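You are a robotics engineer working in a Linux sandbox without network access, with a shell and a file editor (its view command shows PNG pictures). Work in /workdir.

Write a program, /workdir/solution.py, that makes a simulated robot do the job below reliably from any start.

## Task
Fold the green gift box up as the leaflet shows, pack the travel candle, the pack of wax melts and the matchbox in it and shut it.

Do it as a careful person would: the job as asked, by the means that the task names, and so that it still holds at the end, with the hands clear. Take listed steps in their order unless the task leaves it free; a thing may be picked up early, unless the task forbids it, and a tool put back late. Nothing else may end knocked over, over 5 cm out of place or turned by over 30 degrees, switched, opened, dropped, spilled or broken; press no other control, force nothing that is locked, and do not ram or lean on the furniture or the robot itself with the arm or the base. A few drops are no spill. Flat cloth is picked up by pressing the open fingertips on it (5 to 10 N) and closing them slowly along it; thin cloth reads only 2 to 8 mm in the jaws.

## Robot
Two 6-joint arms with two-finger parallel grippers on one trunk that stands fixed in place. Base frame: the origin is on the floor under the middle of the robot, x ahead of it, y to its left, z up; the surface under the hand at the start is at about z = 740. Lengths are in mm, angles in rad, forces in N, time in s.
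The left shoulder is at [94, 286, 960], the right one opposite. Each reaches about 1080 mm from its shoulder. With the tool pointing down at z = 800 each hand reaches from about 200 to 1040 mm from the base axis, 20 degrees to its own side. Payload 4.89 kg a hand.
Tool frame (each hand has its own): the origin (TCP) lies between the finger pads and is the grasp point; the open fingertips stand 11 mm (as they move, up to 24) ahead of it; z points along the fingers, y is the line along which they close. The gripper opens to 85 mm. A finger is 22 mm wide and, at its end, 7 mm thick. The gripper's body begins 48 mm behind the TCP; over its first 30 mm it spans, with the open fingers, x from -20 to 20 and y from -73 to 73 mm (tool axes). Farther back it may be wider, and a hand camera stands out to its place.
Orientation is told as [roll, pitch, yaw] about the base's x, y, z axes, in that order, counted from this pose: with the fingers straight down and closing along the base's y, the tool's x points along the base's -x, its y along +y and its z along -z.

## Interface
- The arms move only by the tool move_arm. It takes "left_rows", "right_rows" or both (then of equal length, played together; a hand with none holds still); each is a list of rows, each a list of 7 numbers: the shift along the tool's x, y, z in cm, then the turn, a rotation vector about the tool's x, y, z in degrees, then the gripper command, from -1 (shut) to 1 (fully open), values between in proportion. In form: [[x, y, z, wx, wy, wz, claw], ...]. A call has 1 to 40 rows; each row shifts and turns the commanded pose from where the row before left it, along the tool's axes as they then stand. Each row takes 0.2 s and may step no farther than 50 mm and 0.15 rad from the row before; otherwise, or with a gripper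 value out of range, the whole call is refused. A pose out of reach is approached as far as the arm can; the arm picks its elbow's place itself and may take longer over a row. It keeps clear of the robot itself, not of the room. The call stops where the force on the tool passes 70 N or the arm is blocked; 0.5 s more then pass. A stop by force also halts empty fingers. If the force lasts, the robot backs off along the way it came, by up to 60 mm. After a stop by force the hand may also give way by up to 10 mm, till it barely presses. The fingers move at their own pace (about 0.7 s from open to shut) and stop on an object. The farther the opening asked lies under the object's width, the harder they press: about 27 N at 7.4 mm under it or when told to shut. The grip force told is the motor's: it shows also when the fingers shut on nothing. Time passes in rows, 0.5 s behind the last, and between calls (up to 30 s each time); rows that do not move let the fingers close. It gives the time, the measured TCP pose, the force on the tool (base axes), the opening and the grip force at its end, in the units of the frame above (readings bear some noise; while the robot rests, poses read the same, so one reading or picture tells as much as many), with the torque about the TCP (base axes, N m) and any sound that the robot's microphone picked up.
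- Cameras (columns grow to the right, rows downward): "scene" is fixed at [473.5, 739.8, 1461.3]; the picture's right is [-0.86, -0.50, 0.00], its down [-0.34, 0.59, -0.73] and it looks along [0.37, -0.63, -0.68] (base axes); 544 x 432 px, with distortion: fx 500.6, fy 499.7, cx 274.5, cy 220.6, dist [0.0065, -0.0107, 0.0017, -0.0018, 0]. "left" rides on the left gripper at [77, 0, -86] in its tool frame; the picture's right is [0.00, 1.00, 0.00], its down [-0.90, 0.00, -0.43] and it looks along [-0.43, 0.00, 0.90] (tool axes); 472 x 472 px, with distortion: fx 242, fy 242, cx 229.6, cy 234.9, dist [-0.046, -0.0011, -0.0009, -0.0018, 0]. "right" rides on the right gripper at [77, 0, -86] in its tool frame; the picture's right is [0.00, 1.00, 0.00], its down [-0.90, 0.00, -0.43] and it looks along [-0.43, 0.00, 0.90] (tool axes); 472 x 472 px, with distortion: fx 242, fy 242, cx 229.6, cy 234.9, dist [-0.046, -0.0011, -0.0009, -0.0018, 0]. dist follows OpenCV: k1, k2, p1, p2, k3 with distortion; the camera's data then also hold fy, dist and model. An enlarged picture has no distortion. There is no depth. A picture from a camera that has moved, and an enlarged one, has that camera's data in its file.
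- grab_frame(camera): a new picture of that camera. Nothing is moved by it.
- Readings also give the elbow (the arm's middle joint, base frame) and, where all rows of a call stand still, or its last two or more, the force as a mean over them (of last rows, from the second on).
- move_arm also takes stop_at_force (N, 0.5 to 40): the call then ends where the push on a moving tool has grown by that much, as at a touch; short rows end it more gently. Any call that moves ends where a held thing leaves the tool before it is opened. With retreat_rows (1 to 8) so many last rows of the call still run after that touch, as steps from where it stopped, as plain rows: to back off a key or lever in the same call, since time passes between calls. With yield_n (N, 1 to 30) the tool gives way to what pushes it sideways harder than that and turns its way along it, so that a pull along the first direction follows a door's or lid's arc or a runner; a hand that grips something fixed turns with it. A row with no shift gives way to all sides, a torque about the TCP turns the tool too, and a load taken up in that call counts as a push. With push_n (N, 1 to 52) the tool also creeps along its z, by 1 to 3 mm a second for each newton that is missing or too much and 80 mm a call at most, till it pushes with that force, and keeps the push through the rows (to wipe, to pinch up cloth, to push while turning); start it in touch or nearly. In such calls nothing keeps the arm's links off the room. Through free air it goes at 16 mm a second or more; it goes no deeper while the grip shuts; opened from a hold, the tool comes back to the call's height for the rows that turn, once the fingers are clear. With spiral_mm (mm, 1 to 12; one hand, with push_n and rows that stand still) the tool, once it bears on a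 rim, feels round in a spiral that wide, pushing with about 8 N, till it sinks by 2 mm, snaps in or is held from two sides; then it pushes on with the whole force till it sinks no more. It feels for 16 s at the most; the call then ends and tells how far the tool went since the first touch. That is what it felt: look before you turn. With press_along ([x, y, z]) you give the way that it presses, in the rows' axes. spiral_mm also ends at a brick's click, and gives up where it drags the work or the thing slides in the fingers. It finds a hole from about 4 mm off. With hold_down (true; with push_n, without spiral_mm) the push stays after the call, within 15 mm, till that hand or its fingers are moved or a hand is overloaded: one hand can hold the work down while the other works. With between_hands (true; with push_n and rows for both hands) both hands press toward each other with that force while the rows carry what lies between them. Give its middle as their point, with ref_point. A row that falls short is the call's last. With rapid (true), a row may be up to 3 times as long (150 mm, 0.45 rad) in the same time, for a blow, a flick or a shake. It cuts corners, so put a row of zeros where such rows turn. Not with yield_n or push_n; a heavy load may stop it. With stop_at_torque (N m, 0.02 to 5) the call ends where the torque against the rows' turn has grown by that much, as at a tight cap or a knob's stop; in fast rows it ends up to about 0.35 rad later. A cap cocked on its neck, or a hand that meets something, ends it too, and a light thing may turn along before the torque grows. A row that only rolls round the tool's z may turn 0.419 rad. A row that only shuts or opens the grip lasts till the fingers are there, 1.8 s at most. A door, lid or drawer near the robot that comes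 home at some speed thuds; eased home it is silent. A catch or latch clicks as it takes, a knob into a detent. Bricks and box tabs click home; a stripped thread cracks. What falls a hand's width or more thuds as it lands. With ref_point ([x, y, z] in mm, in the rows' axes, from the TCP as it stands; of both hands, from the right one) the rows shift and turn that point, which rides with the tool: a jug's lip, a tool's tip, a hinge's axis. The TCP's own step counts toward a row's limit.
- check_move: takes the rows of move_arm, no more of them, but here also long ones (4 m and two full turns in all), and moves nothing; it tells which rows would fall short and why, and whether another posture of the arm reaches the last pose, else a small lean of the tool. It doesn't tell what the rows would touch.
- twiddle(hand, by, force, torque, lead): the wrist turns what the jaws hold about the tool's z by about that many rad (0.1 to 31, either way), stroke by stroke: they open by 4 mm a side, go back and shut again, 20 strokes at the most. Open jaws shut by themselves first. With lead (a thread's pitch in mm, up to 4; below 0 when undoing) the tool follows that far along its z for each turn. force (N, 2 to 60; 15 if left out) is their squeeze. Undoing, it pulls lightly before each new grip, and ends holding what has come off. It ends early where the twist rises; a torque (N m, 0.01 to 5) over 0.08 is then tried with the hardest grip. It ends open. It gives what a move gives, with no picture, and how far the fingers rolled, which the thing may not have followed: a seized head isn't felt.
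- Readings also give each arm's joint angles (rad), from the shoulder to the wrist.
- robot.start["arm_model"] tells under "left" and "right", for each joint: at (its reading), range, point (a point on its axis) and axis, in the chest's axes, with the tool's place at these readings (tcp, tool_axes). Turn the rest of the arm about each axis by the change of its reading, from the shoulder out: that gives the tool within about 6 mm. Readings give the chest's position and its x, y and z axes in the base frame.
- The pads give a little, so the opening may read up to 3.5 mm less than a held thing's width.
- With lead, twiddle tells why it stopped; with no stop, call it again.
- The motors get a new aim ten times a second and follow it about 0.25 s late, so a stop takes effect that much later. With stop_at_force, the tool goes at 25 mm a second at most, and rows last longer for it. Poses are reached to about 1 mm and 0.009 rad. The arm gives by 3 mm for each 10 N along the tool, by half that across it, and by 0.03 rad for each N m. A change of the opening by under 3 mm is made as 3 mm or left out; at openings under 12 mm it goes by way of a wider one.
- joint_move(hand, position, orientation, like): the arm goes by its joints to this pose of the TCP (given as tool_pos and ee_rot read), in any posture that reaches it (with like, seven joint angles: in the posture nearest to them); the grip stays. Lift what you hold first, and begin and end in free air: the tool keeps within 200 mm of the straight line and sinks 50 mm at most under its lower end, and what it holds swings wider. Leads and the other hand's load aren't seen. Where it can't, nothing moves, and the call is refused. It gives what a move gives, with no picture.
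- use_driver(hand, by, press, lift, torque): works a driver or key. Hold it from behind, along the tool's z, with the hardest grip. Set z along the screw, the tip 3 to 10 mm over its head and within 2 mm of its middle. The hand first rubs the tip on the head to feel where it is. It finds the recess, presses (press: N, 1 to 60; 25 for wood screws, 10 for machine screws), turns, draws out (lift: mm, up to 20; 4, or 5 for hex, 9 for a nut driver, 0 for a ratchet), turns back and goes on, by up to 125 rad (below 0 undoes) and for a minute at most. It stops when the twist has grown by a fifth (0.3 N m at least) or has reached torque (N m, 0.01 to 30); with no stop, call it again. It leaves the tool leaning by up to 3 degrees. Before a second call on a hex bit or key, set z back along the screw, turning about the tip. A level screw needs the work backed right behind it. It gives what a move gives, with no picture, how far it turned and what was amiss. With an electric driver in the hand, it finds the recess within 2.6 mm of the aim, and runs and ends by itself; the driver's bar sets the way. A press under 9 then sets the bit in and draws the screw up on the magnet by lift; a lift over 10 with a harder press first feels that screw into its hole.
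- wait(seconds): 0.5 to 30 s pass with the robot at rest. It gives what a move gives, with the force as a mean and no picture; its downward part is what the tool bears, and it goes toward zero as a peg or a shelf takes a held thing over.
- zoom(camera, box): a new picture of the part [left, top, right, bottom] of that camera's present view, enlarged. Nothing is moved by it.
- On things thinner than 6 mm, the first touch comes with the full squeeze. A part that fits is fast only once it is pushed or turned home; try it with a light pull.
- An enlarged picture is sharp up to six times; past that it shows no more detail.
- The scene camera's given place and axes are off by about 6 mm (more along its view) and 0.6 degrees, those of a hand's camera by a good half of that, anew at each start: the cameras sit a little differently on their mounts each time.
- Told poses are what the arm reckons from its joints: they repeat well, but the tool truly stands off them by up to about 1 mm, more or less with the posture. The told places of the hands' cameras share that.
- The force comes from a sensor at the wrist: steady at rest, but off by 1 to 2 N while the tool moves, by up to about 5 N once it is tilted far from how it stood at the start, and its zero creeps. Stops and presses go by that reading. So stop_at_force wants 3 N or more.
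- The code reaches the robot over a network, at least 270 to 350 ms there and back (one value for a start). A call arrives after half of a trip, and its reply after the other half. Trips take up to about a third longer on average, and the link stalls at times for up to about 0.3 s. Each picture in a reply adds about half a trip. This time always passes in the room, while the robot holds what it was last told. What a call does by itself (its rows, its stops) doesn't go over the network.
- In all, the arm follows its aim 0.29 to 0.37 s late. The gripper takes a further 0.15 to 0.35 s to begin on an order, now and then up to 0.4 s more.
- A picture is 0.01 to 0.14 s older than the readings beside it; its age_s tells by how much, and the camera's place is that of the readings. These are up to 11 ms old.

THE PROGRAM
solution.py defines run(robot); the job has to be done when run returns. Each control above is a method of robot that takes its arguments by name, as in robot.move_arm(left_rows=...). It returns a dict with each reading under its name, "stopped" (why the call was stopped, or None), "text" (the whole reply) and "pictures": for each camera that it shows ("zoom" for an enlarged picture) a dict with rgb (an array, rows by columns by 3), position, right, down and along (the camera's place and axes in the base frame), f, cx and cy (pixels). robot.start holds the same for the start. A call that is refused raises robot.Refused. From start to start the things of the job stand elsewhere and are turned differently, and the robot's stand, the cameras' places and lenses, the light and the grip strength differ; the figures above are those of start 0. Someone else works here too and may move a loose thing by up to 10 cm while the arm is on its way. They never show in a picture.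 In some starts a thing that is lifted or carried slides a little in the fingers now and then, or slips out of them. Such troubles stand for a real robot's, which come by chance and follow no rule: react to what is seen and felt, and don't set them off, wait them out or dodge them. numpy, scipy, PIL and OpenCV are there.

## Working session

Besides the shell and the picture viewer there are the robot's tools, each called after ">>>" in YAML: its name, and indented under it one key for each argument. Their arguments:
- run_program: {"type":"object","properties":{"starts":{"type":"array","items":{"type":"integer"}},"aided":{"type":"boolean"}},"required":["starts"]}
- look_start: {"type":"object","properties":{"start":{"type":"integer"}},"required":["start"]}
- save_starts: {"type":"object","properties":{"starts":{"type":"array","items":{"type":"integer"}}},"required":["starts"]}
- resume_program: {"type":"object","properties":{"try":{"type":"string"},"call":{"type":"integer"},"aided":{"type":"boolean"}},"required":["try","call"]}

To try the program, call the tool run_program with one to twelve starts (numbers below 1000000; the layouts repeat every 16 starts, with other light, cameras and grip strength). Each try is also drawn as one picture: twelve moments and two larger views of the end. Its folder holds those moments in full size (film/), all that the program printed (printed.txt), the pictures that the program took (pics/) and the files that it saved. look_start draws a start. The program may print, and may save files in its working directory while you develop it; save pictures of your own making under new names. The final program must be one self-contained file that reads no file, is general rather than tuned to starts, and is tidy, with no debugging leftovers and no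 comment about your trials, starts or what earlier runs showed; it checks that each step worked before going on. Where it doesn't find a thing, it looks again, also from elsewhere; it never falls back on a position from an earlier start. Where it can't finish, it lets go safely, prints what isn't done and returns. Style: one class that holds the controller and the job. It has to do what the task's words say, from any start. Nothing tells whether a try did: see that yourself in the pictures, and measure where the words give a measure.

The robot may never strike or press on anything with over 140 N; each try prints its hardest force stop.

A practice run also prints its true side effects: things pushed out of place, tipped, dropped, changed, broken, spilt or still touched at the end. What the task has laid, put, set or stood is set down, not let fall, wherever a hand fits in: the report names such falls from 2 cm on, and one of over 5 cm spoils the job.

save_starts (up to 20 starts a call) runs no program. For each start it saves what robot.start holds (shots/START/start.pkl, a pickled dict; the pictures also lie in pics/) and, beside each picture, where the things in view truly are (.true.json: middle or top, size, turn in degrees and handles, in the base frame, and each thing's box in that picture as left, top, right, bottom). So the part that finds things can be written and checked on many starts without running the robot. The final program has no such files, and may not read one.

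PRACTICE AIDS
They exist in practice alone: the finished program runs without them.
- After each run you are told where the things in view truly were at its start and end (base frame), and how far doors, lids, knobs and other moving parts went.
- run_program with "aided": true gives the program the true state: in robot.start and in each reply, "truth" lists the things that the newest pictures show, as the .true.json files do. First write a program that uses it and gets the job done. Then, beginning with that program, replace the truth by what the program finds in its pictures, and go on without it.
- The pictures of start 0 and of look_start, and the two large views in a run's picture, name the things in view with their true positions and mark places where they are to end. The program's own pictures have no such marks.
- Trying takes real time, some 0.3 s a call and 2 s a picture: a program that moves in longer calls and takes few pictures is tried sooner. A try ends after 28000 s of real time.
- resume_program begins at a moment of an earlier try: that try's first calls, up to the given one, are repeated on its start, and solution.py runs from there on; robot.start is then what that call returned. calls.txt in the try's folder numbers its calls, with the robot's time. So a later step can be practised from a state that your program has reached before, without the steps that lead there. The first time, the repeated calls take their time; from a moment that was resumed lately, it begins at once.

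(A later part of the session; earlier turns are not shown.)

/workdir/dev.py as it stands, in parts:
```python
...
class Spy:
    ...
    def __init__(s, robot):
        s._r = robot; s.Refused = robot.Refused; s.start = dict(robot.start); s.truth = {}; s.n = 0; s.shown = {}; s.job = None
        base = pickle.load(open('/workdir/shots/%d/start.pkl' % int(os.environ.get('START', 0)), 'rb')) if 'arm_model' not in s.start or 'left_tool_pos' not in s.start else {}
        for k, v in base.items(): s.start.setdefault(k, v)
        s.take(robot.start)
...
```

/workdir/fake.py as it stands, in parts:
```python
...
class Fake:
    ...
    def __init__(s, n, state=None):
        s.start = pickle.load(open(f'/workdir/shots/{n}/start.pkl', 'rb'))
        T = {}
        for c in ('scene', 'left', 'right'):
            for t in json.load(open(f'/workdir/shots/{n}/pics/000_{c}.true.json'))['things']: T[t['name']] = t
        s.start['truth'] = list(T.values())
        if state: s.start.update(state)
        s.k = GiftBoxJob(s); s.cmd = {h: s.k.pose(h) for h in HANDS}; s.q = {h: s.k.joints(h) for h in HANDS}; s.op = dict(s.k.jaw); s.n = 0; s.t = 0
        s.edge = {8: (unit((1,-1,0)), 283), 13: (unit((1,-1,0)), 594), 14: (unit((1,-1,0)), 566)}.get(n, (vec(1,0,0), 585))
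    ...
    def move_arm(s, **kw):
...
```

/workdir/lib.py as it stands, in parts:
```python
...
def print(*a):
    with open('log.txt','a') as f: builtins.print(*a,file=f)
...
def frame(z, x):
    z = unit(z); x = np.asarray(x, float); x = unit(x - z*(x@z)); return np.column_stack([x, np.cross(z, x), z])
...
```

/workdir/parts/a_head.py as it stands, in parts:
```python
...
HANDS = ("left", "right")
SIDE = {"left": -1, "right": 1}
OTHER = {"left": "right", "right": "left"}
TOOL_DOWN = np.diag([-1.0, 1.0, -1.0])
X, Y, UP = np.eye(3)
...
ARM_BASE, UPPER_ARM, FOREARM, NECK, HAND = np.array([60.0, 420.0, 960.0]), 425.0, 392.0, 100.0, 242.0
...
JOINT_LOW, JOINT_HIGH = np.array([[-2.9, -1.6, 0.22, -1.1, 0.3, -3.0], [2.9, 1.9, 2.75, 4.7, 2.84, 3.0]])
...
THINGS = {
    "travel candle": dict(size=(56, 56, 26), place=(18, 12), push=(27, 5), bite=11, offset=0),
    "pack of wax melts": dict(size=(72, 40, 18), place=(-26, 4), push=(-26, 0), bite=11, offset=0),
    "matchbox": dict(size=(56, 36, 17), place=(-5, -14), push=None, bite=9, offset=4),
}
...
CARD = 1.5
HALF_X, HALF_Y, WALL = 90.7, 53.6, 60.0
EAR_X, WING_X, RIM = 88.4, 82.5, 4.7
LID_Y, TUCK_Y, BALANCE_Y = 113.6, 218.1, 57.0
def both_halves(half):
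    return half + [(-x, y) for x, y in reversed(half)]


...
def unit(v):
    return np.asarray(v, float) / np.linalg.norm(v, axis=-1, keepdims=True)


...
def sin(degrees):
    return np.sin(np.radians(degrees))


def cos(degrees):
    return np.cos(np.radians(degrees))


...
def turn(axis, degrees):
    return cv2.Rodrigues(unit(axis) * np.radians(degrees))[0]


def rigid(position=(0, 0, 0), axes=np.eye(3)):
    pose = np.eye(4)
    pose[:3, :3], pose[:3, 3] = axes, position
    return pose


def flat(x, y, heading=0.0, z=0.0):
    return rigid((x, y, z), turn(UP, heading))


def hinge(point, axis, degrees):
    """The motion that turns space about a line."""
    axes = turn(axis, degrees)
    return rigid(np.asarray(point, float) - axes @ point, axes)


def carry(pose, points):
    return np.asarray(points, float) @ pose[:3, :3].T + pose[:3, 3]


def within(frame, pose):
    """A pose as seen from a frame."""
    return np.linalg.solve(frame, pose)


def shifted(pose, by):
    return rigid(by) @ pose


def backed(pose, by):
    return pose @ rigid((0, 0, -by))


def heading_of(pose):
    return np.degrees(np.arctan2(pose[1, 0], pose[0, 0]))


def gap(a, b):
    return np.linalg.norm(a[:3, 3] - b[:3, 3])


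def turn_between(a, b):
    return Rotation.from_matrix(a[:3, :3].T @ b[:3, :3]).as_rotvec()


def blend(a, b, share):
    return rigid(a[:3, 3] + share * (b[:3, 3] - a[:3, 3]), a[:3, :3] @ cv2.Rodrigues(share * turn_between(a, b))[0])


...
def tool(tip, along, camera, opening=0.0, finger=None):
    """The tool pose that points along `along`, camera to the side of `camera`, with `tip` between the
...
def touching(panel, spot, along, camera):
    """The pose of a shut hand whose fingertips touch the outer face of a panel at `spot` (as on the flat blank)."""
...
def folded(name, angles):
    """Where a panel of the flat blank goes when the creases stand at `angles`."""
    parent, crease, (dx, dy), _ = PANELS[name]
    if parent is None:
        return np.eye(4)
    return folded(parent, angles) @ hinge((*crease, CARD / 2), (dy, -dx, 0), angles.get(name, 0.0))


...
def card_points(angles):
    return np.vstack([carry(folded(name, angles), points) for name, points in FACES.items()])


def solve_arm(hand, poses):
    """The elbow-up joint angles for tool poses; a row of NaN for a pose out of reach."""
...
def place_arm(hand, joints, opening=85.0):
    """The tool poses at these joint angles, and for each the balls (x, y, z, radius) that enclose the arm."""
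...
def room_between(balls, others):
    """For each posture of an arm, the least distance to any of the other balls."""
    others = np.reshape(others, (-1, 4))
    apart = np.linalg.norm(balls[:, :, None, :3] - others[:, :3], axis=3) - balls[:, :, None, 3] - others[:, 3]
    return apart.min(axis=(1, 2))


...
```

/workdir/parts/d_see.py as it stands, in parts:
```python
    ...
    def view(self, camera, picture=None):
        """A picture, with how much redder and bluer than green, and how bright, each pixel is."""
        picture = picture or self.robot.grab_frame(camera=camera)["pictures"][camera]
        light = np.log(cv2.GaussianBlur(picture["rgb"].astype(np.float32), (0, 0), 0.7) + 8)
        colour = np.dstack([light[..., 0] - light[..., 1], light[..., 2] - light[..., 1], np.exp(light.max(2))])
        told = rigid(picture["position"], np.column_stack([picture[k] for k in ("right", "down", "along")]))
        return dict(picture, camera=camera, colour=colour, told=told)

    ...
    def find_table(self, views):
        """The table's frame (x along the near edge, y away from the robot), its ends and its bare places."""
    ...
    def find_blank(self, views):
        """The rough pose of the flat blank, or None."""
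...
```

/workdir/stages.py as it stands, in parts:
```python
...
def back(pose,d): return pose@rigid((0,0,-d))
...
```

```bash
cd /workdir
cat > parts/b_paths.py <<'E'


# Hand poses in the box's frame.

def table_pin(hand, spot, lean):
    """Shut fingertips over a spot of the flat card, the hand leaning to its own side and `lean` to the back."""
    side = SIDE[hand]
    return tool((side * spot[0], spot[1], 7), (-0.8 * side, -lean, -1), -Y)


def front_grip(hand, angle=90.0, tipped=0.0):
    """The hand holds the front wall at `angle`, with the floor `tipped` about its back crease."""
    side = SIDE[hand]
    grip = tool((35 * side, -HALF_Y - 23, CARD / 2), (-side * sin(25), cos(25), 0), side * X)
    return hinge((0, HALF_Y, CARD / 2), -X, tipped) @ folded("front", {"front": angle}) @ grip


def tipping_path(hand):
    """The floor is tipped over until the back crease is folded far enough to stay up."""
    return [shifted(front_grip(hand, 50 - 55 * tipped / 140, tipped), (1 + sin(tipped)) * UP) for tipped in range(0, 141, 10)]


def ear_path(hand, wall):
    """The fingertips sweep an ear round to 160 degrees, from where it springs back to a right angle."""
    side, way = SIDE[hand], {"front": -1, "back": 1}[wall]
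    name, path = f"{hand} {wall} ear", []
    for angle in range(-35, 161, 15):
        if wall == "back":
            stand, lean = 60, np.interp(angle, [0, 60, 110], [0.1, -0.15, -0.47])
            out = np.interp(angle, [0, 90, 130], [1.15, 1.3, 0.85])
        else:
            stand, lean, out = 90, np.interp(angle, [0, 160], [0.2, -0.1]), 0.45
        panel = folded(name, {wall: stand, name: angle})
        pose = touching(panel, (side * (EAR_X + 36), way * (HALF_Y + 26)), (-side * out, -way * lean, -1), side * X)
        path.append(shifted(pose, UP * max(0.0, 17 - carry(pose, (0, 0, 24))[2])))
    return [shifted(path[0], (side * 50, 0, 40) if wall == "back" else 70 * UP)] + path


def ear_grip(hand, angle):
    """The hand holds the back wall at `angle` by its ear."""
    side, name = SIDE[hand], hand + " back ear"
    grip = tool((side * (EAR_X + 22), HALF_Y + 26, CARD / 2), (-side * sin(24), -cos(24), 0), side * X)
    return folded(name, {"back": angle, name: 90}) @ grip


def tilting_path(towards, grip):
    """The box is tilted over the crease of a side wall, which then stands off the table."""
    side = SIDE[towards]
    return [shifted(hinge((side * HALF_X, 0, 0), side * Y, tilt) @ grip, UP) for tilt in range(0, 56, 11)]


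def side_wall_path(hand):
    """The fingertips go under the side wall and push it upright."""
    side, path = SIDE[hand], []
    for outer, curl, spot in [(12, 0, 262), (12, 0, 200), (30, 3, 200), (45, 12, 195), (55, 12, 170), (65, 0, 140),
                              (80, 0, 134), (91, 0, 134)]:
        angles = {hand + " outer": outer, hand + " rim": curl, hand + " inner": curl}
        panel = folded(hand + (" inner" if spot > 155 else " outer"), angles)
        path.append(touching(panel, (side * spot, 0), (-side * sin(48), 0, -cos(48)), -Y))
    path[0][2, 3] = path[1][2, 3] = path[1][2, 3] + 3
    return path


def rolling_path(hand):
    """Poses and openings: one finger rolls the inner wall over while the other backs the outer wall."""
    side, path = SIDE[hand], []
    for outer, curl in [(42, 0), (56, 2), (70, 12), (82, 22), (88, 30)] + [(90, c) for c in (38, 45, 52, 59, 66, 72)]:
        angles = {hand + " outer": outer, hand + " rim": curl, hand + " inner": curl}
        tip = carry(folded(hand + " inner", angles), (side * np.interp(curl, [45, 60], [199, 204]), -4, 0))
        tilt = np.interp(curl, [45, 72], [48, 0])
        opening = max((HALF_X + CARD / 2 - side * tip[0]) / cos(tilt), 58 if curl < 45 else 0)
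        path.append((tool(tip, (-side * sin(tilt), 0, -cos(tilt)), -Y, opening, UP - side * X), opening))
    for opening in (28, 21, 14, 6):
        path.append((tool((side * (HALF_X + CARD / 2), -4, tip[2]), -UP, -Y, opening, side * X), opening))
    return path


def wall_grip(hand, height=26.0):
    """The hand holds a finished side wall."""
    return tool((SIDE[hand] * (HALF_X - RIM / 2), -12, height), (0, sin(22), -cos(22)), -Y)


def rim_press(hand, lean):
    """The fingertips rest on a side wall's rim; leaning out, they leave the lid room to pass."""
    side = SIDE[hand]
    out = np.interp(lean, [10, 25], [-3, 6])
    return tool((side * (HALF_X + CARD / 2 + out * cos(lean)), -12 * (lean > 10), 61.7 - out * sin(lean)),
                (-side * sin(lean), 0, -cos(lean)), side * X)


def thing_grip(name, lean=10.0, lengthwise=False):
    """The hand's pose in the frame of a thing's middle."""
    thing = THINGS[name]
    length, width, height = thing["size"]
    camera = Y if lengthwise else X
    tip = (0 if lengthwise else thing["offset"]) * X + (height / 2 - thing["bite"]) * UP
    return tool(tip, -cos(lean) * UP - sin(lean) * camera, camera, length if lengthwise else width)


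def packing_path(name):
    """The thing comes in over the front wall, under the lid's overhang, and down to its place."""
    thing = THINGS[name]
    pose = flat(*thing["place"], -90, CARD + thing["size"][2] / 2) @ thing_grip(name)
    y = thing["place"][1]
    return [shifted(pose, by) for by in ((0, -35 - y, 90), (0, -max(0, y), 62), (0, 0, 8), (0, 0, 0))]


def pushing_path(name):
    """One open finger pushes the thing aside, while the hand tilts to keep the other clear of the wall."""
    thing = THINGS[name]
    (x, y), (dx, dy), (_, width, height) = thing["place"], thing["push"], thing["size"]
    side, lean = np.sign(dx), turn(X, 10)
    return [tool((x - side * (width / 2 + 3.5 * (tilt == 0)) + dx * share, y + dy * share,
                  CARD + height - thing["bite"] + 2 * share),
                 lean @ (side * sin(tilt) * X - cos(tilt) * UP), lean @ -Y, width + 7, -side * X)
            for share, tilt in ((0, 0), (0, 9), (0.25, 16), (0.5, 22), (0.75, 27), (1, 31))]


def wing_path(hand):
    """The fingertips sweep a wing of the upright lid round, from where it springs back to a right angle."""
    side, name, path = SIDE[hand], hand + " wing", []
    for angle in range(-28, 153, 15):
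        lean = np.interp(angle, [0, 60, 120], [0.4, -0.1, -0.7])
        path.append(touching(folded(name, {"back": 87, name: angle}), (side * (WING_X + 42), LID_Y + 48),
                             (-side * 1.2, -lean, -1), side * X))
    return [shifted(path[0], (side * 50, 0, 30))] + path


def tuck_fork(hand, lid, tuck):
    """The jaws straddle the tuck flap."""
    grip = tool((SIDE[hand] * 45, TUCK_Y + 20, CARD / 2), -Y, SIDE[hand] * X)
    return folded("tuck", {"back": 87, "lid": lid, "tuck": tuck}) @ grip


def tuck_path(hand):
    return [tuck_fork(hand, lid, tuck) for lid, tuck in ((1, 0), (-5, 30), (-14, 60), (-26, 85), (-36, 98))]


def lid_path(hand):
    """The fingertips push the lid nearly shut."""
    path = []
    for lid in range(-15, 86, 10):
        lean = np.interp(lid, [-15, 10, 85], [5, 20, 8])
        path.append(touching(folded("lid", {"back": 90, "lid": lid}), (SIDE[hand] * 35, TUCK_Y - 22),
                             (0, -sin(lean), -cos(lean)), SIDE[hand] * X))
    return [shifted(path[0], (0, 10, 50))] + path


def knee_pinch(hand, lid, tuck):
    """Pose and opening with one fingertip on the lid and the other on the tuck flap."""
    angles = {"back": 90, "lid": lid, "tuck": tuck}
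    on_lid = carry(folded("lid", angles), (SIDE[hand] * 35, TUCK_Y - 22, 0))
    on_tuck = carry(folded("tuck", angles), (SIDE[hand] * 35, TUCK_Y + 28, 0))
    opening = np.linalg.norm(on_tuck - on_lid)
    return tool((on_lid + on_tuck) / 2, np.cross(X, on_tuck - on_lid), SIDE[hand] * X, opening), opening


def tucking_path(hand):
    """Poses and openings: the pinch curls the tuck flap and leads it behind the front wall. The hand then turns
    about the finger on the lid, so that the other one lifts off, and pushes the lid down."""
    path = [knee_pinch(hand, lid, tuck) for lid, tuck in
            ((50, 55), (49, 70), (48, 85), (47, 100), (46, 116), (52, 116), (60, 116), (67, 116))]
    opening = path[-1][1]
    for lid, lean in ((68, -25), (68, -10), (69, 5), (70, 20), (78, 20), (86, 16)):
        tip = carry(folded("lid", {"back": 90, "lid": lid}), (SIDE[hand] * 35, TUCK_Y - 22, 0))
        path.append((tool(tip, (0, -sin(lean), -cos(lean)), SIDE[hand] * X, opening, Y), opening))
    return path


def poses_of(path):
    return np.array([step[0] if isinstance(step, tuple) else step for step in path])


def moved(frame, path):
    return [(frame @ step[0], step[1]) if isinstance(step, tuple) else frame @ step for step in path]


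# What the two hands do at the same time, stage by stage, for choosing where the box is to lie.

def edge_stage(holder):
    grip, pin = front_grip(holder, 30), table_pin(OTHER[holder], (50, 165), 0)
    return [{holder: [backed(grip, 70), grip, front_grip(holder, 50)], OTHER[holder]: [shifted(pin, 40 * UP), pin]}]


def tipping_stage(holder):
    pin = table_pin(OTHER[holder], (62, 255), 0.3)
    return [{holder: tipping_path(holder), OTHER[holder]: [shifted(pin, 30 * UP), pin]}]


def folding_stage(holder):
    first, second = holder, OTHER[holder]
    scenes = [{first: [front_grip(first, 10, 80), front_grip(first, 142)]},
              {second: tilting_path(first, front_grip(second))}, {first: tilting_path(second, wall_grip(first))},
              {first: [front_grip(first), backed(front_grip(first), 70)],
               second: [front_grip(second), backed(front_grip(second), 70)]},
              {second: [front_grip(second)], first: side_wall_path(first)},
              {second: [backed(ear_grip(second, 62), 80), ear_grip(second, 62), ear_grip(second, 89)]},
              {second: [ear_grip(second, 89)], first: rolling_path(first) + [backed(wall_grip(first), 70)]},
              {first: [wall_grip(first)], second: side_wall_path(second) + rolling_path(second)}]
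    for hand in HANDS:
        scenes += [{OTHER[hand]: [front_grip(OTHER[hand])], hand: ear_path(hand, "back") + ear_path(hand, "front")},
                   {hand: [shifted(rim_press(hand, 10), 30 * UP)]}]
    return scenes


def closing_stage(closer):
    holder = OTHER[closer]
    return [{closer: [backed(wall_grip(closer), 80), wall_grip(closer)], holder: wing_path(holder)},
            {holder: [backed(wall_grip(holder), 80), wall_grip(holder)],
             closer: wing_path(closer) + [backed(tuck_path(closer)[0], 50)] + tuck_path(closer)},
            {holder: [shifted(rim_press(holder, 25), 40 * UP), rim_press(holder, 25)],
             closer: lid_path(closer) + tucking_path(closer)},
            {closer: [pose for name in THINGS for pose in packing_path(name)]}]
E
cat > parts/c_move.py <<'E'


class GiftBoxJob:
    """A step that fails for good raises RuntimeError."""

    def __init__(self, robot):
        self.robot = robot
        self.now = robot.start
        self.aim = {hand: self.pose(hand) for hand in HANDS}
        self.jaw = {hand: min(85.0, self.now[hand + "_opening"]) for hand in HANDS}
        self.mount = {camera: np.eye(4) for camera in ("scene", *HANDS)}
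        self.busy = set()
        self.load = dict.fromkeys(HANDS)
        self.clicks = 0
        self.table = self.ends = self.wood = self.clutter = None
        self.box = None
        self.angles = {}
        self.things = {}
        self.packed = []
        self.reserved = None

    # ------------------------------------------------------------------ moving

    def pose(self, hand):
        axes = Rotation.from_euler("xyz", self.now[hand + "_ee_rot"]).as_matrix() @ TOOL_DOWN
        return rigid(self.now[hand + "_tool_pos"], axes)

    def joints(self, hand):
        return np.delete(self.now[hand + "_joint angles"], 2)

    def arm(self, hand):
        return place_arm(hand, self.joints(hand), self.jaw[hand])[1]

    def go(self, hand, *path, step=30.0, twist=0.12, **options):
        """Moves through poses or (pose, opening) pairs; None stands still for a row.
        Returns whether the end was reached without a touch or the loss of the load."""
        goals, pose, opening = [], self.aim[hand], self.jaw[hand]
        for entry in path:
            goal, width = entry if isinstance(entry, tuple) else (entry, opening)
            goal = pose if goal is None else goal
            need = max(gap(pose, goal) / step, np.linalg.norm(turn_between(pose, goal)) / twist)
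            count = max(1, int(np.ceil(need - 1e-6)))
            goals += [(blend(pose, goal, k / count), opening + (width - opening) * k / count) for k in range(1, count + 1)]
            pose, opening = goal, width
        for first in range(0, len(goals), 40):
            stopped, row = self.send(hand, goals[first:first + 40], options)
            if not stopped:
                continue
            if "left the tool" in stopped:
                # Card that slides off the pads counts as lost, too.
                rest = goals[first + row - 1:]
                return not self.load[hand] and self.go(hand, *rest, step=step * 1.05, twist=twist * 1.05, **options)
            if "stop_at_force" in options:
                return False
            raise RuntimeError(f"the {hand} hand was {stopped}")
        return True

    def send(self, hand, goals, options):
        """Plays up to 40 rows and keeps track of the commanded pose. Returns why and in which row it stopped."""
        poses = [self.aim[hand]] + [pose for pose, _ in goals]
        rows = [[*map(float, within(a, b)[:3, 3] / 10), *map(float, np.degrees(turn_between(a, b))),
                 float(np.clip(opening / 42.5 - 1, -1, 1))] for a, (b, opening) in zip(poses, goals)]
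        self.now = self.robot.move_arm(**{hand + "_rows": rows}, **options)
        self.clicks += sum(sounds.count("click") for sounds in re.findall(r"heard:(.*)", self.now["text"]))
        stopped, at, row = self.now["stopped"], self.pose(hand), len(goals)
        self.aim[hand] = poses[-1]
        if stopped:
            named = re.search(r"row (\d+)", stopped)
            row = min(int(named.group(1)), row) if named else 1
            a, line = poses[row - 1], poses[row][:3, 3] - poses[row - 1][:3, 3]
            on_line = "row's line" in stopped and line @ line > 0.01
            self.aim[hand] = shifted(a, line * ((at - a)[:3, 3] @ line) / (line @ line)) if on_line else at
        elif hand + " hand out of reach" in self.now["text"]:
            self.aim[hand] = at
        elif "push_n" in options:
            self.aim[hand] = rigid(at[:3, 3] - 5 * UP, poses[-1][:3, :3])
        self.jaw[hand] = goals[row - 1][1]
        return stopped, row

    def settle(self, hand):
        """In free air, the commanded pose is the measured one."""
        at = self.pose(hand)
        self.aim[hand] = blend(self.aim[hand], at, 1.0 if gap(at, self.aim[hand]) > 1.6 else 0.3)

    def set_jaw(self, hand, opening):
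        self.go(hand, (None, opening), None, None)

    def withdraw(self, hand, by=70.0, up=0.0):
        self.go(hand, shifted(backed(self.aim[hand], by), up * UP))
        self.settle(hand)
        self.busy.discard(hand)

    def press(self, hand, newtons, *path, **options):
        """Presses down on what lies under the fingertips, along a path if one is given."""
        down = self.aim[hand][:3, :3].T @ -UP
        return self.go(hand, *(path or [None] * 5), push_n=newtons, press_along=down.tolist(), **options)

    def wait(self, seconds):
        self.now = self.robot.wait(seconds=seconds)

    def room(self, balls, near=()):
        """For each posture, the arm's least distance to the furniture, the robot's beam and the points `near`."""
        radius, outer = balls[..., 3], np.arange(balls.shape[1]) >= 17
        x, y, z = np.moveaxis(carry(np.linalg.inv(self.table), balls[..., :3]), -1, 0)
        inside = np.minimum(x - self.ends[0], self.ends[1] - x)
        apart = [np.linalg.norm(np.maximum(0, [-inside, -y, z]), axis=0) + 25 * (radius < 20),
                 np.where(outer, np.hypot(*np.maximum(0, [balls[..., 0] - 175, balls[..., 2] - 798])), np.inf),
                 np.where(np.arange(balls.shape[1]) >= 24, inside + 60, np.inf)]
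        if self.clutter is not None:
            apart.append(np.hypot(self.clutter.query(np.dstack([x, y]))[0], np.maximum(0, z - 290)))
        if len(near):
            apart.append(cKDTree(near).query(balls[..., :3], distance_upper_bound=150)[0])
        return (np.min(apart, axis=0) - radius).min(1)

    def loose_points(self, without=None):
        """Points on the card and on the things that lie about."""
        points = [] if self.box is None else [carry(self.box, card_points(self.angles))]
        corners = np.array(list(itertools.product(np.linspace(-0.5, 0.5, 5), (-0.5, 0, 0.5), (0.5,))))
        points += [carry(pose, corners * THINGS[name]["size"]) for name, pose in self.things.items() if name != without]
        return np.vstack(points + [np.zeros((0, 3))])

    def route(self, hand, goal, opening, beside):
        """Postures that lead to the goal clear of everything, `beside` being the other arm; or None."""
        def ways_out(pose):
            inward = unit(ARM_BASE * (1, -SIDE[hand], 0) - pose[:3, 3] * (1, 1, 0))
            joints = solve_arm(hand, [shifted(backed(pose, back), up * UP + pull * inward) for back, up, pull in (
                (0, 0, 0), (60, 0, 0), (0, 60, 0), (0, 140, 0), (0, 230, 0), (60, 100, 0), (0, 70, 70), (0, 170, 130))])
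            return joints[~np.isnan(joints[:, 0])]

        def postures(corners):
            return np.vstack([corners[:1]] + [np.linspace(a, b, int(abs(b - a) @ LEVERS / 25) + 2)[1:]
                                              for a, b in zip(corners, corners[1:])])

        def is_clear(joints):
            poses, balls = place_arm(hand, joints, max(opening, self.jaw[hand]))
            if self.load[hand]:
                balls = np.hstack([balls, np.c_[poses[:, :3] @ (0, 0, 24, 1), np.full(len(poses), 38)][:, None]])
            room = self.room(balls, near)
            gone = np.r_[0, np.cumsum(np.linalg.norm(np.diff(balls[:, 24:, :3], axis=0), axis=2).max(1))]

            def enough(room):
                return (room > np.minimum(22, np.minimum(room[0] + gone / 5, room[-1] + (gone[-1] - gone) / 5)) - 4).all()
            return enough(room) and (beside is None or enough(room_between(balls, beside)))

        start, end, near = self.joints(hand), solve_arm(hand, goal)[0], self.loose_points(self.load[hand])
        pairs = list(itertools.product([start, *ways_out(self.aim[hand])[1:]], ways_out(goal)))
        random = np.random.default_rng(0)
        detours = [(a, (a + b) / 2 + random.normal(0, 0.35, 6) * (1, 1, 1, 1, 0.6, 0.3), b)
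                   for a, b in (pairs[k] for k in random.integers(len(pairs), size=250))]
        for choices in (pairs, [way for way in detours if ((way[1] > JOINT_LOW) & (way[1] < JOINT_HIGH)).all()]):
            for corners in sorted((np.array([start, *via, end]) for via in choices),
                                  key=lambda corners: (abs(np.diff(corners, axis=0)) @ LEVERS).sum()):
                if is_clear(postures(corners)):
                    return [postures(leg) for leg in zip(corners, corners[1:]) if abs(leg[1] - leg[0]).max() > 0.01]
        return None

    def travel(self, hand, goal, opening=None, then=()):
        """Goes to a pose by a clear way. An idle other arm first makes way for this and for the poses `then`."""
        opening = self.jaw[hand] if opening is None else opening
        other, ahead = OTHER[hand], solve_arm(hand, poses_of([goal, *then]))
        if np.isnan(ahead).any():
            raise RuntimeError(f"the {hand} hand cannot reach its work")
        if other not in self.busy:
            legs = self.route(hand, goal, opening, None) or []
            self.make_way(other, place_arm(hand, np.vstack([ahead] + [leg[::3] for leg in legs]))[1])
        legs = self.route(hand, goal, opening, self.arm(other))
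        if legs is None:
            raise RuntimeError(f"the {hand} hand has no clear way")
        return self.follow(hand, legs, goal, opening)

    def follow(self, hand, legs, goal, opening):
        path, step = [], 30 if self.load[hand] else 45
        for leg in legs:
            poses = place_arm(hand, leg)[0]
            rows = np.cumsum([0] + [max(gap(a, b) / step, np.linalg.norm(turn_between(a, b)) / 0.13)
                                    for a, b in zip(poses, poses[1:])])
            marks = np.interp(np.linspace(0, rows[-1], int(rows[-1] * 1.05) + 2)[1:], rows, np.arange(len(leg)))
            path += [*place_arm(hand, leg[0] + np.outer(marks / (len(leg) - 1), leg[-1] - leg[0]))[0], None]
        path = path[:-2] + [goal, goal]
        path = path[:len(path) // 2] + [(pose, opening) for pose in path[len(path) // 2:]]
        arrived = self.go(hand, *path, step=step, twist=0.13)
        if arrived and gap(self.pose(hand), goal) > 12:
            raise RuntimeError(f"the {hand} hand did not arrive")
        self.settle(hand)
        if arrived and gap(self.aim[hand], goal) > 1.5:
            return self.go(hand, goal)
        return arrived

    def make_way(self, hand, balls):
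        """Moves an idle arm out of the way of the other arm's coming postures."""
        if room_between(self.arm(hand), balls)[0] > 35:
            return
        spots = itertools.product(np.arange(self.ends[0] + 180, self.ends[1] - 60, 70), (-170, -70, 40, 160), (200, 300))
        rests = [tool(carry(self.table, spot), -UP, ARM_BASE * (1, -SIDE[hand], 1) - carry(self.table, spot)) for spot in spots]
        joints = solve_arm(hand, rests)
        near, beside = self.loose_points(), self.arm(OTHER[hand])
        for margin in (70, 25):
            for k in np.argsort(abs(joints - self.joints(hand)) @ LEVERS)[:np.isfinite(joints[:, 0]).sum()]:
                arm = place_arm(hand, joints[k])[1]
                if min(room_between(arm, balls), room_between(arm, beside), self.room(arm, near) + 30) > margin:
                    legs = self.route(hand, rests[k], self.jaw[hand], beside)
                    if legs is not None:
                        self.follow(hand, legs, rests[k], self.jaw[hand])
                        return
E
sed -i 's/^JOINT_LOW, JOINT_HIGH.*/&\nLEVERS = np.array([850.0, 850.0, 600.0, 300.0, 270.0, 100.0])/' parts/a_head.py
cat > parts/e_plan.py <<'E'

    # ------------------------------------------------------------------ planning

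    def ease(self, box, scenes):
        """The least margin, in reach or in room, that the scenes leave the arms with the box at this pose."""
        margin, postures = 35.0, []
        for scene in scenes:
            postures.append({hand: solve_arm(hand, box @ poses) for hand, poses in scene.items()})
            for joints in postures[-1].values():
                if np.isnan(joints).any() or np.ptp(joints[:, 5]) > 4:
                    return -np.inf
                margin = min(margin, 1.5 * (UPPER_ARM + FOREARM) * (1 - np.cos(joints[:, 2].min() / 2)))
        for scene in postures:
            arms = [place_arm(hand, joints[::-2], 0)[1][:, :30] for hand, joints in scene.items()]
            margin = min(margin, *(self.room(arm).min() for arm in arms))
            if len(arms) == 2:
                margin = min(margin, *(room_between(a[:, :24], b).min() for a, b in (arms, arms[::-1])))
        return margin

    def best_place(self, stages, places):
        """Of the places (cost, box pose, key to the stages), the cheapest that leaves the arms enough margin."""
        stages = {key: [{hand: poses_of(path) for hand, path in scene.items()} for scene in scenes]
                  for key, scenes in stages.items()}
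        best = np.inf, None, None
        for cost, box, key in sorted(places, key=lambda place: place[0]):
            if cost >= best[0]:
                break
            margin = self.ease(box, stages[key])
            if margin > 3 and cost + (35 - margin) / 6 < best[0]:
                best = cost + (35 - margin) / 6, box, key
        return best

    def plan(self):
        """Chooses where the blank is gripped at the table's edge, where it is tipped and where it is folded, and
        which hand holds it and which shuts it."""
        def on_table(pose, points, margin):
            x, y, _ = carry(pose, [(*point, 0) for point in points]).T
            return min(x.min() - self.ends[0], self.ends[1] - x.max(), y.min()) > margin

        def places(ys, headings, near, points, margin, keys):
            return [(abs(x - near) / 150 + abs(y - ys[0]) / 30 + abs(heading) / 20, self.table @ flat(x, y, heading), key)
                    for x in np.arange(self.ends[0] + 200, self.ends[1] - 200, 35) for y in ys for heading in headings
                    if on_table(flat(x, y, heading), points, margin) for key in keys]

        floor = both_halves([(HALF_X, -HALF_Y), (HALF_X, HALF_Y)])
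        stages = {(holder, closer): folding_stage(holder) + closing_stage(closer) for holder in HANDS for closer in HANDS}
        lying = within(self.table, self.box)[0, 3]
        options = []
        for holder in HANDS:
            work = self.best_place(stages, places((105, 85, 125), range(-45, 46, 15), lying, floor, 22,
                                                  [(holder, closer) for closer in HANDS]))
            if work[1] is None:
                continue
            near = within(self.table, work[1])[0, 3]
            tip = self.best_place({holder: tipping_stage(holder)}, places(
                (0, -30, 40, 80), range(-90, 91, 15), near, [(-40, HALF_Y), (40, HALF_Y), (-62, 255), (62, 255)], 10, [holder]))
            edge = self.best_place({hand: edge_stage(hand) for hand in HANDS}, [
                (cost + 4 * (hand != holder), box, hand)
                for cost, box, hand in places((HALF_Y - OVERHANG,), (0,), near, [(0, 50)], 0, HANDS)])
            options.append((work[0] + tip[0] + edge[0], edge, tip, work))
        if not options or np.isinf(min(option[0] for option in options)):
            raise RuntimeError("the table has no place where both hands can fold the box")
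        _, (_, self.edge_place, self.taker), (_, self.tip_place, _), (_, self.work_place, (self.holder, self.closer)) = min(
            options, key=lambda option: option[0])
E
sed -i 's/^LID_Y, TUCK_Y, BALANCE_Y.*/&\nOVERHANG = 28.0/' parts/a_head.py
cat > build <<'E'
#!/bin/bash
cd /workdir; cat parts/*.py > job.py
E
chmod +x build; ./build
cat > /tmp/p1.py <<'E'
import sys,pickle,time; sys.path.insert(0,'/workdir')
from job import *
class R: pass
for n in map(int,sys.argv[1:]):
    r=R(); r.start=s=pickle.load(open(f'/workdir/shots/{n}/start.pkl','rb')); j=GiftBoxJob(r)
    V=[j.view(c,p) for c,p in s['pictures'].items()]; j.find_table(V); j.box=j.find_blank(V); t=time.time()
    try: j.plan()
    except RuntimeError as e: print(n,e); continue
    F=lambda p:'(%.0f,%.0f,%.0f)'%(*p[:2,3],heading_of(p)); W=lambda p:F(within(j.table@flat(j.ends[1]-600,0),p))
    S=lambda sc:[{h:poses_of(p) for h,p in x.items()} for x in sc]
    print(n,'blank',W(j.box),'edge',W(j.edge_place),j.taker,'tip',W(j.tip_place),j.holder,'work',W(j.work_place),F(j.work_place),j.closer,'ease %.0f %.0f %.0f'%(j.ease(j.edge_place,S(edge_stage(j.taker))),j.ease(j.tip_place,S(tipping_stage(j.holder))),j.ease(j.work_place,S(folding_stage(j.holder)+closing_stage(j.closer)))),'%.0fs'%(time.time()-t))
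E
python3 /tmp/p1.py 0 2 3 7 12 8 13 14
```

```text
0 blank (6,138,10) edge (-2,26,-0) right tip (278,0,-0) right work (138,105,-0) (688,65,-90) left ease 14 34 35 1s
2 blank (-31,146,-14) edge (152,26,0) right tip (292,-30,0) right work (152,85,0) (712,52,-90) left ease 35 24 35 1s
3 blank (22,139,131) edge (148,26,0) right tip (288,-30,0) right work (148,85,0) (718,30,-91) left ease 35 17 35 1s
7 blank (105,204,19) edge (-259,26,-0) right tip (196,0,-0) right work (91,105,-0) (688,64,-91) left ease 24 35 35 0s
12 blank (130,135,2) edge (-101,26,0) right tip (249,-0,0) right work (144,105,0) (690,10,-90) left ease 18 35 35 1s
8 blank (71,111,-18) edge (351,26,-0) right tip (211,0,30) right work (211,125,45) (669,88,-89) left ease 28 35 35 1s
13 the table has no place where both hands can fold the box
14 the table has no place where both hands can fold the box
```

```bash
cd /workdir && ls -la . parts old && cat build
```

```text
.:
total 140
drwxr-xr-x  9 agent agent  4096 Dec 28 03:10 .
drwxr-xr-x 22 root  root   4096 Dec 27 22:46 ..
drwxr-xr-x  2 agent agent  4096 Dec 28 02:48 __pycache__
-rwxr-xr-x  1 agent agent    49 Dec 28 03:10 build
-rw-r--r--  1 agent agent  5137 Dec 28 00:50 dev.py
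-rw-r--r--  1 agent agent  3827 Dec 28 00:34 fake.py
-rw-r--r--  1 agent agent  2182 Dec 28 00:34 geo.py
-rw-r--r--  1 agent agent 48350 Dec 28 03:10 job.py
-rwxr-xr-x  1 agent agent   146 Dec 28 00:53 lg
-rw-r--r--  1 agent agent  5976 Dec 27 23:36 lib.py
drwxr-xr-x  2 agent agent  4096 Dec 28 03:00 old
drwxr-xr-x  2 agent agent  4096 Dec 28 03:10 parts
drwxr-xr-x  2 agent agent  4096 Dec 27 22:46 pics
drwxr-xr-x 31 agent agent  4096 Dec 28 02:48 runs
-rwxr-xr-x  1 agent agent   529 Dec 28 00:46 sheet
drwxr-xr-x 30 agent agent  4096 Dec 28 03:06 shots
-rw-r--r--  1 agent agent   749 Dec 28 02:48 solution.py
-rw-r--r--  1 agent agent  7862 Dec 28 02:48 stages.py
drwxr-xr-x  3 agent agent  4096 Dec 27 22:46 start0

old:
total 48
drwxr-xr-x 2 agent agent  4096 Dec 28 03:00 .
drwxr-xr-x 9 agent agent  4096 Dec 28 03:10 ..
-rw-r--r-- 1 agent agent  5137 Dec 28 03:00 dev.py
-rw-r--r-- 1 agent agent 20558 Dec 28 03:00 job.py
-rw-r--r-- 1 agent agent  7862 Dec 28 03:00 stages.py

parts:
total 60
drwxr-xr-x 2 agent agent  4096 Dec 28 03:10 .
drwxr-xr-x 9 agent agent  4096 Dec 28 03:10 ..
-rw-r--r-- 1 agent agent 11901 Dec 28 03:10 a_head.py
-rw-r--r-- 1 agent agent 10572 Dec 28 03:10 b_paths.py
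-rw-r--r-- 1 agent agent 11489 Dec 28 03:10 c_move.py
-rw-r--r-- 1 agent agent 10471 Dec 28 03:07 d_see.py
-rw-r--r-- 1 agent agent  3917 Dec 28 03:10 e_plan.py
#!/bin/bash
cd /workdir; cat parts/*.py > job.py
```

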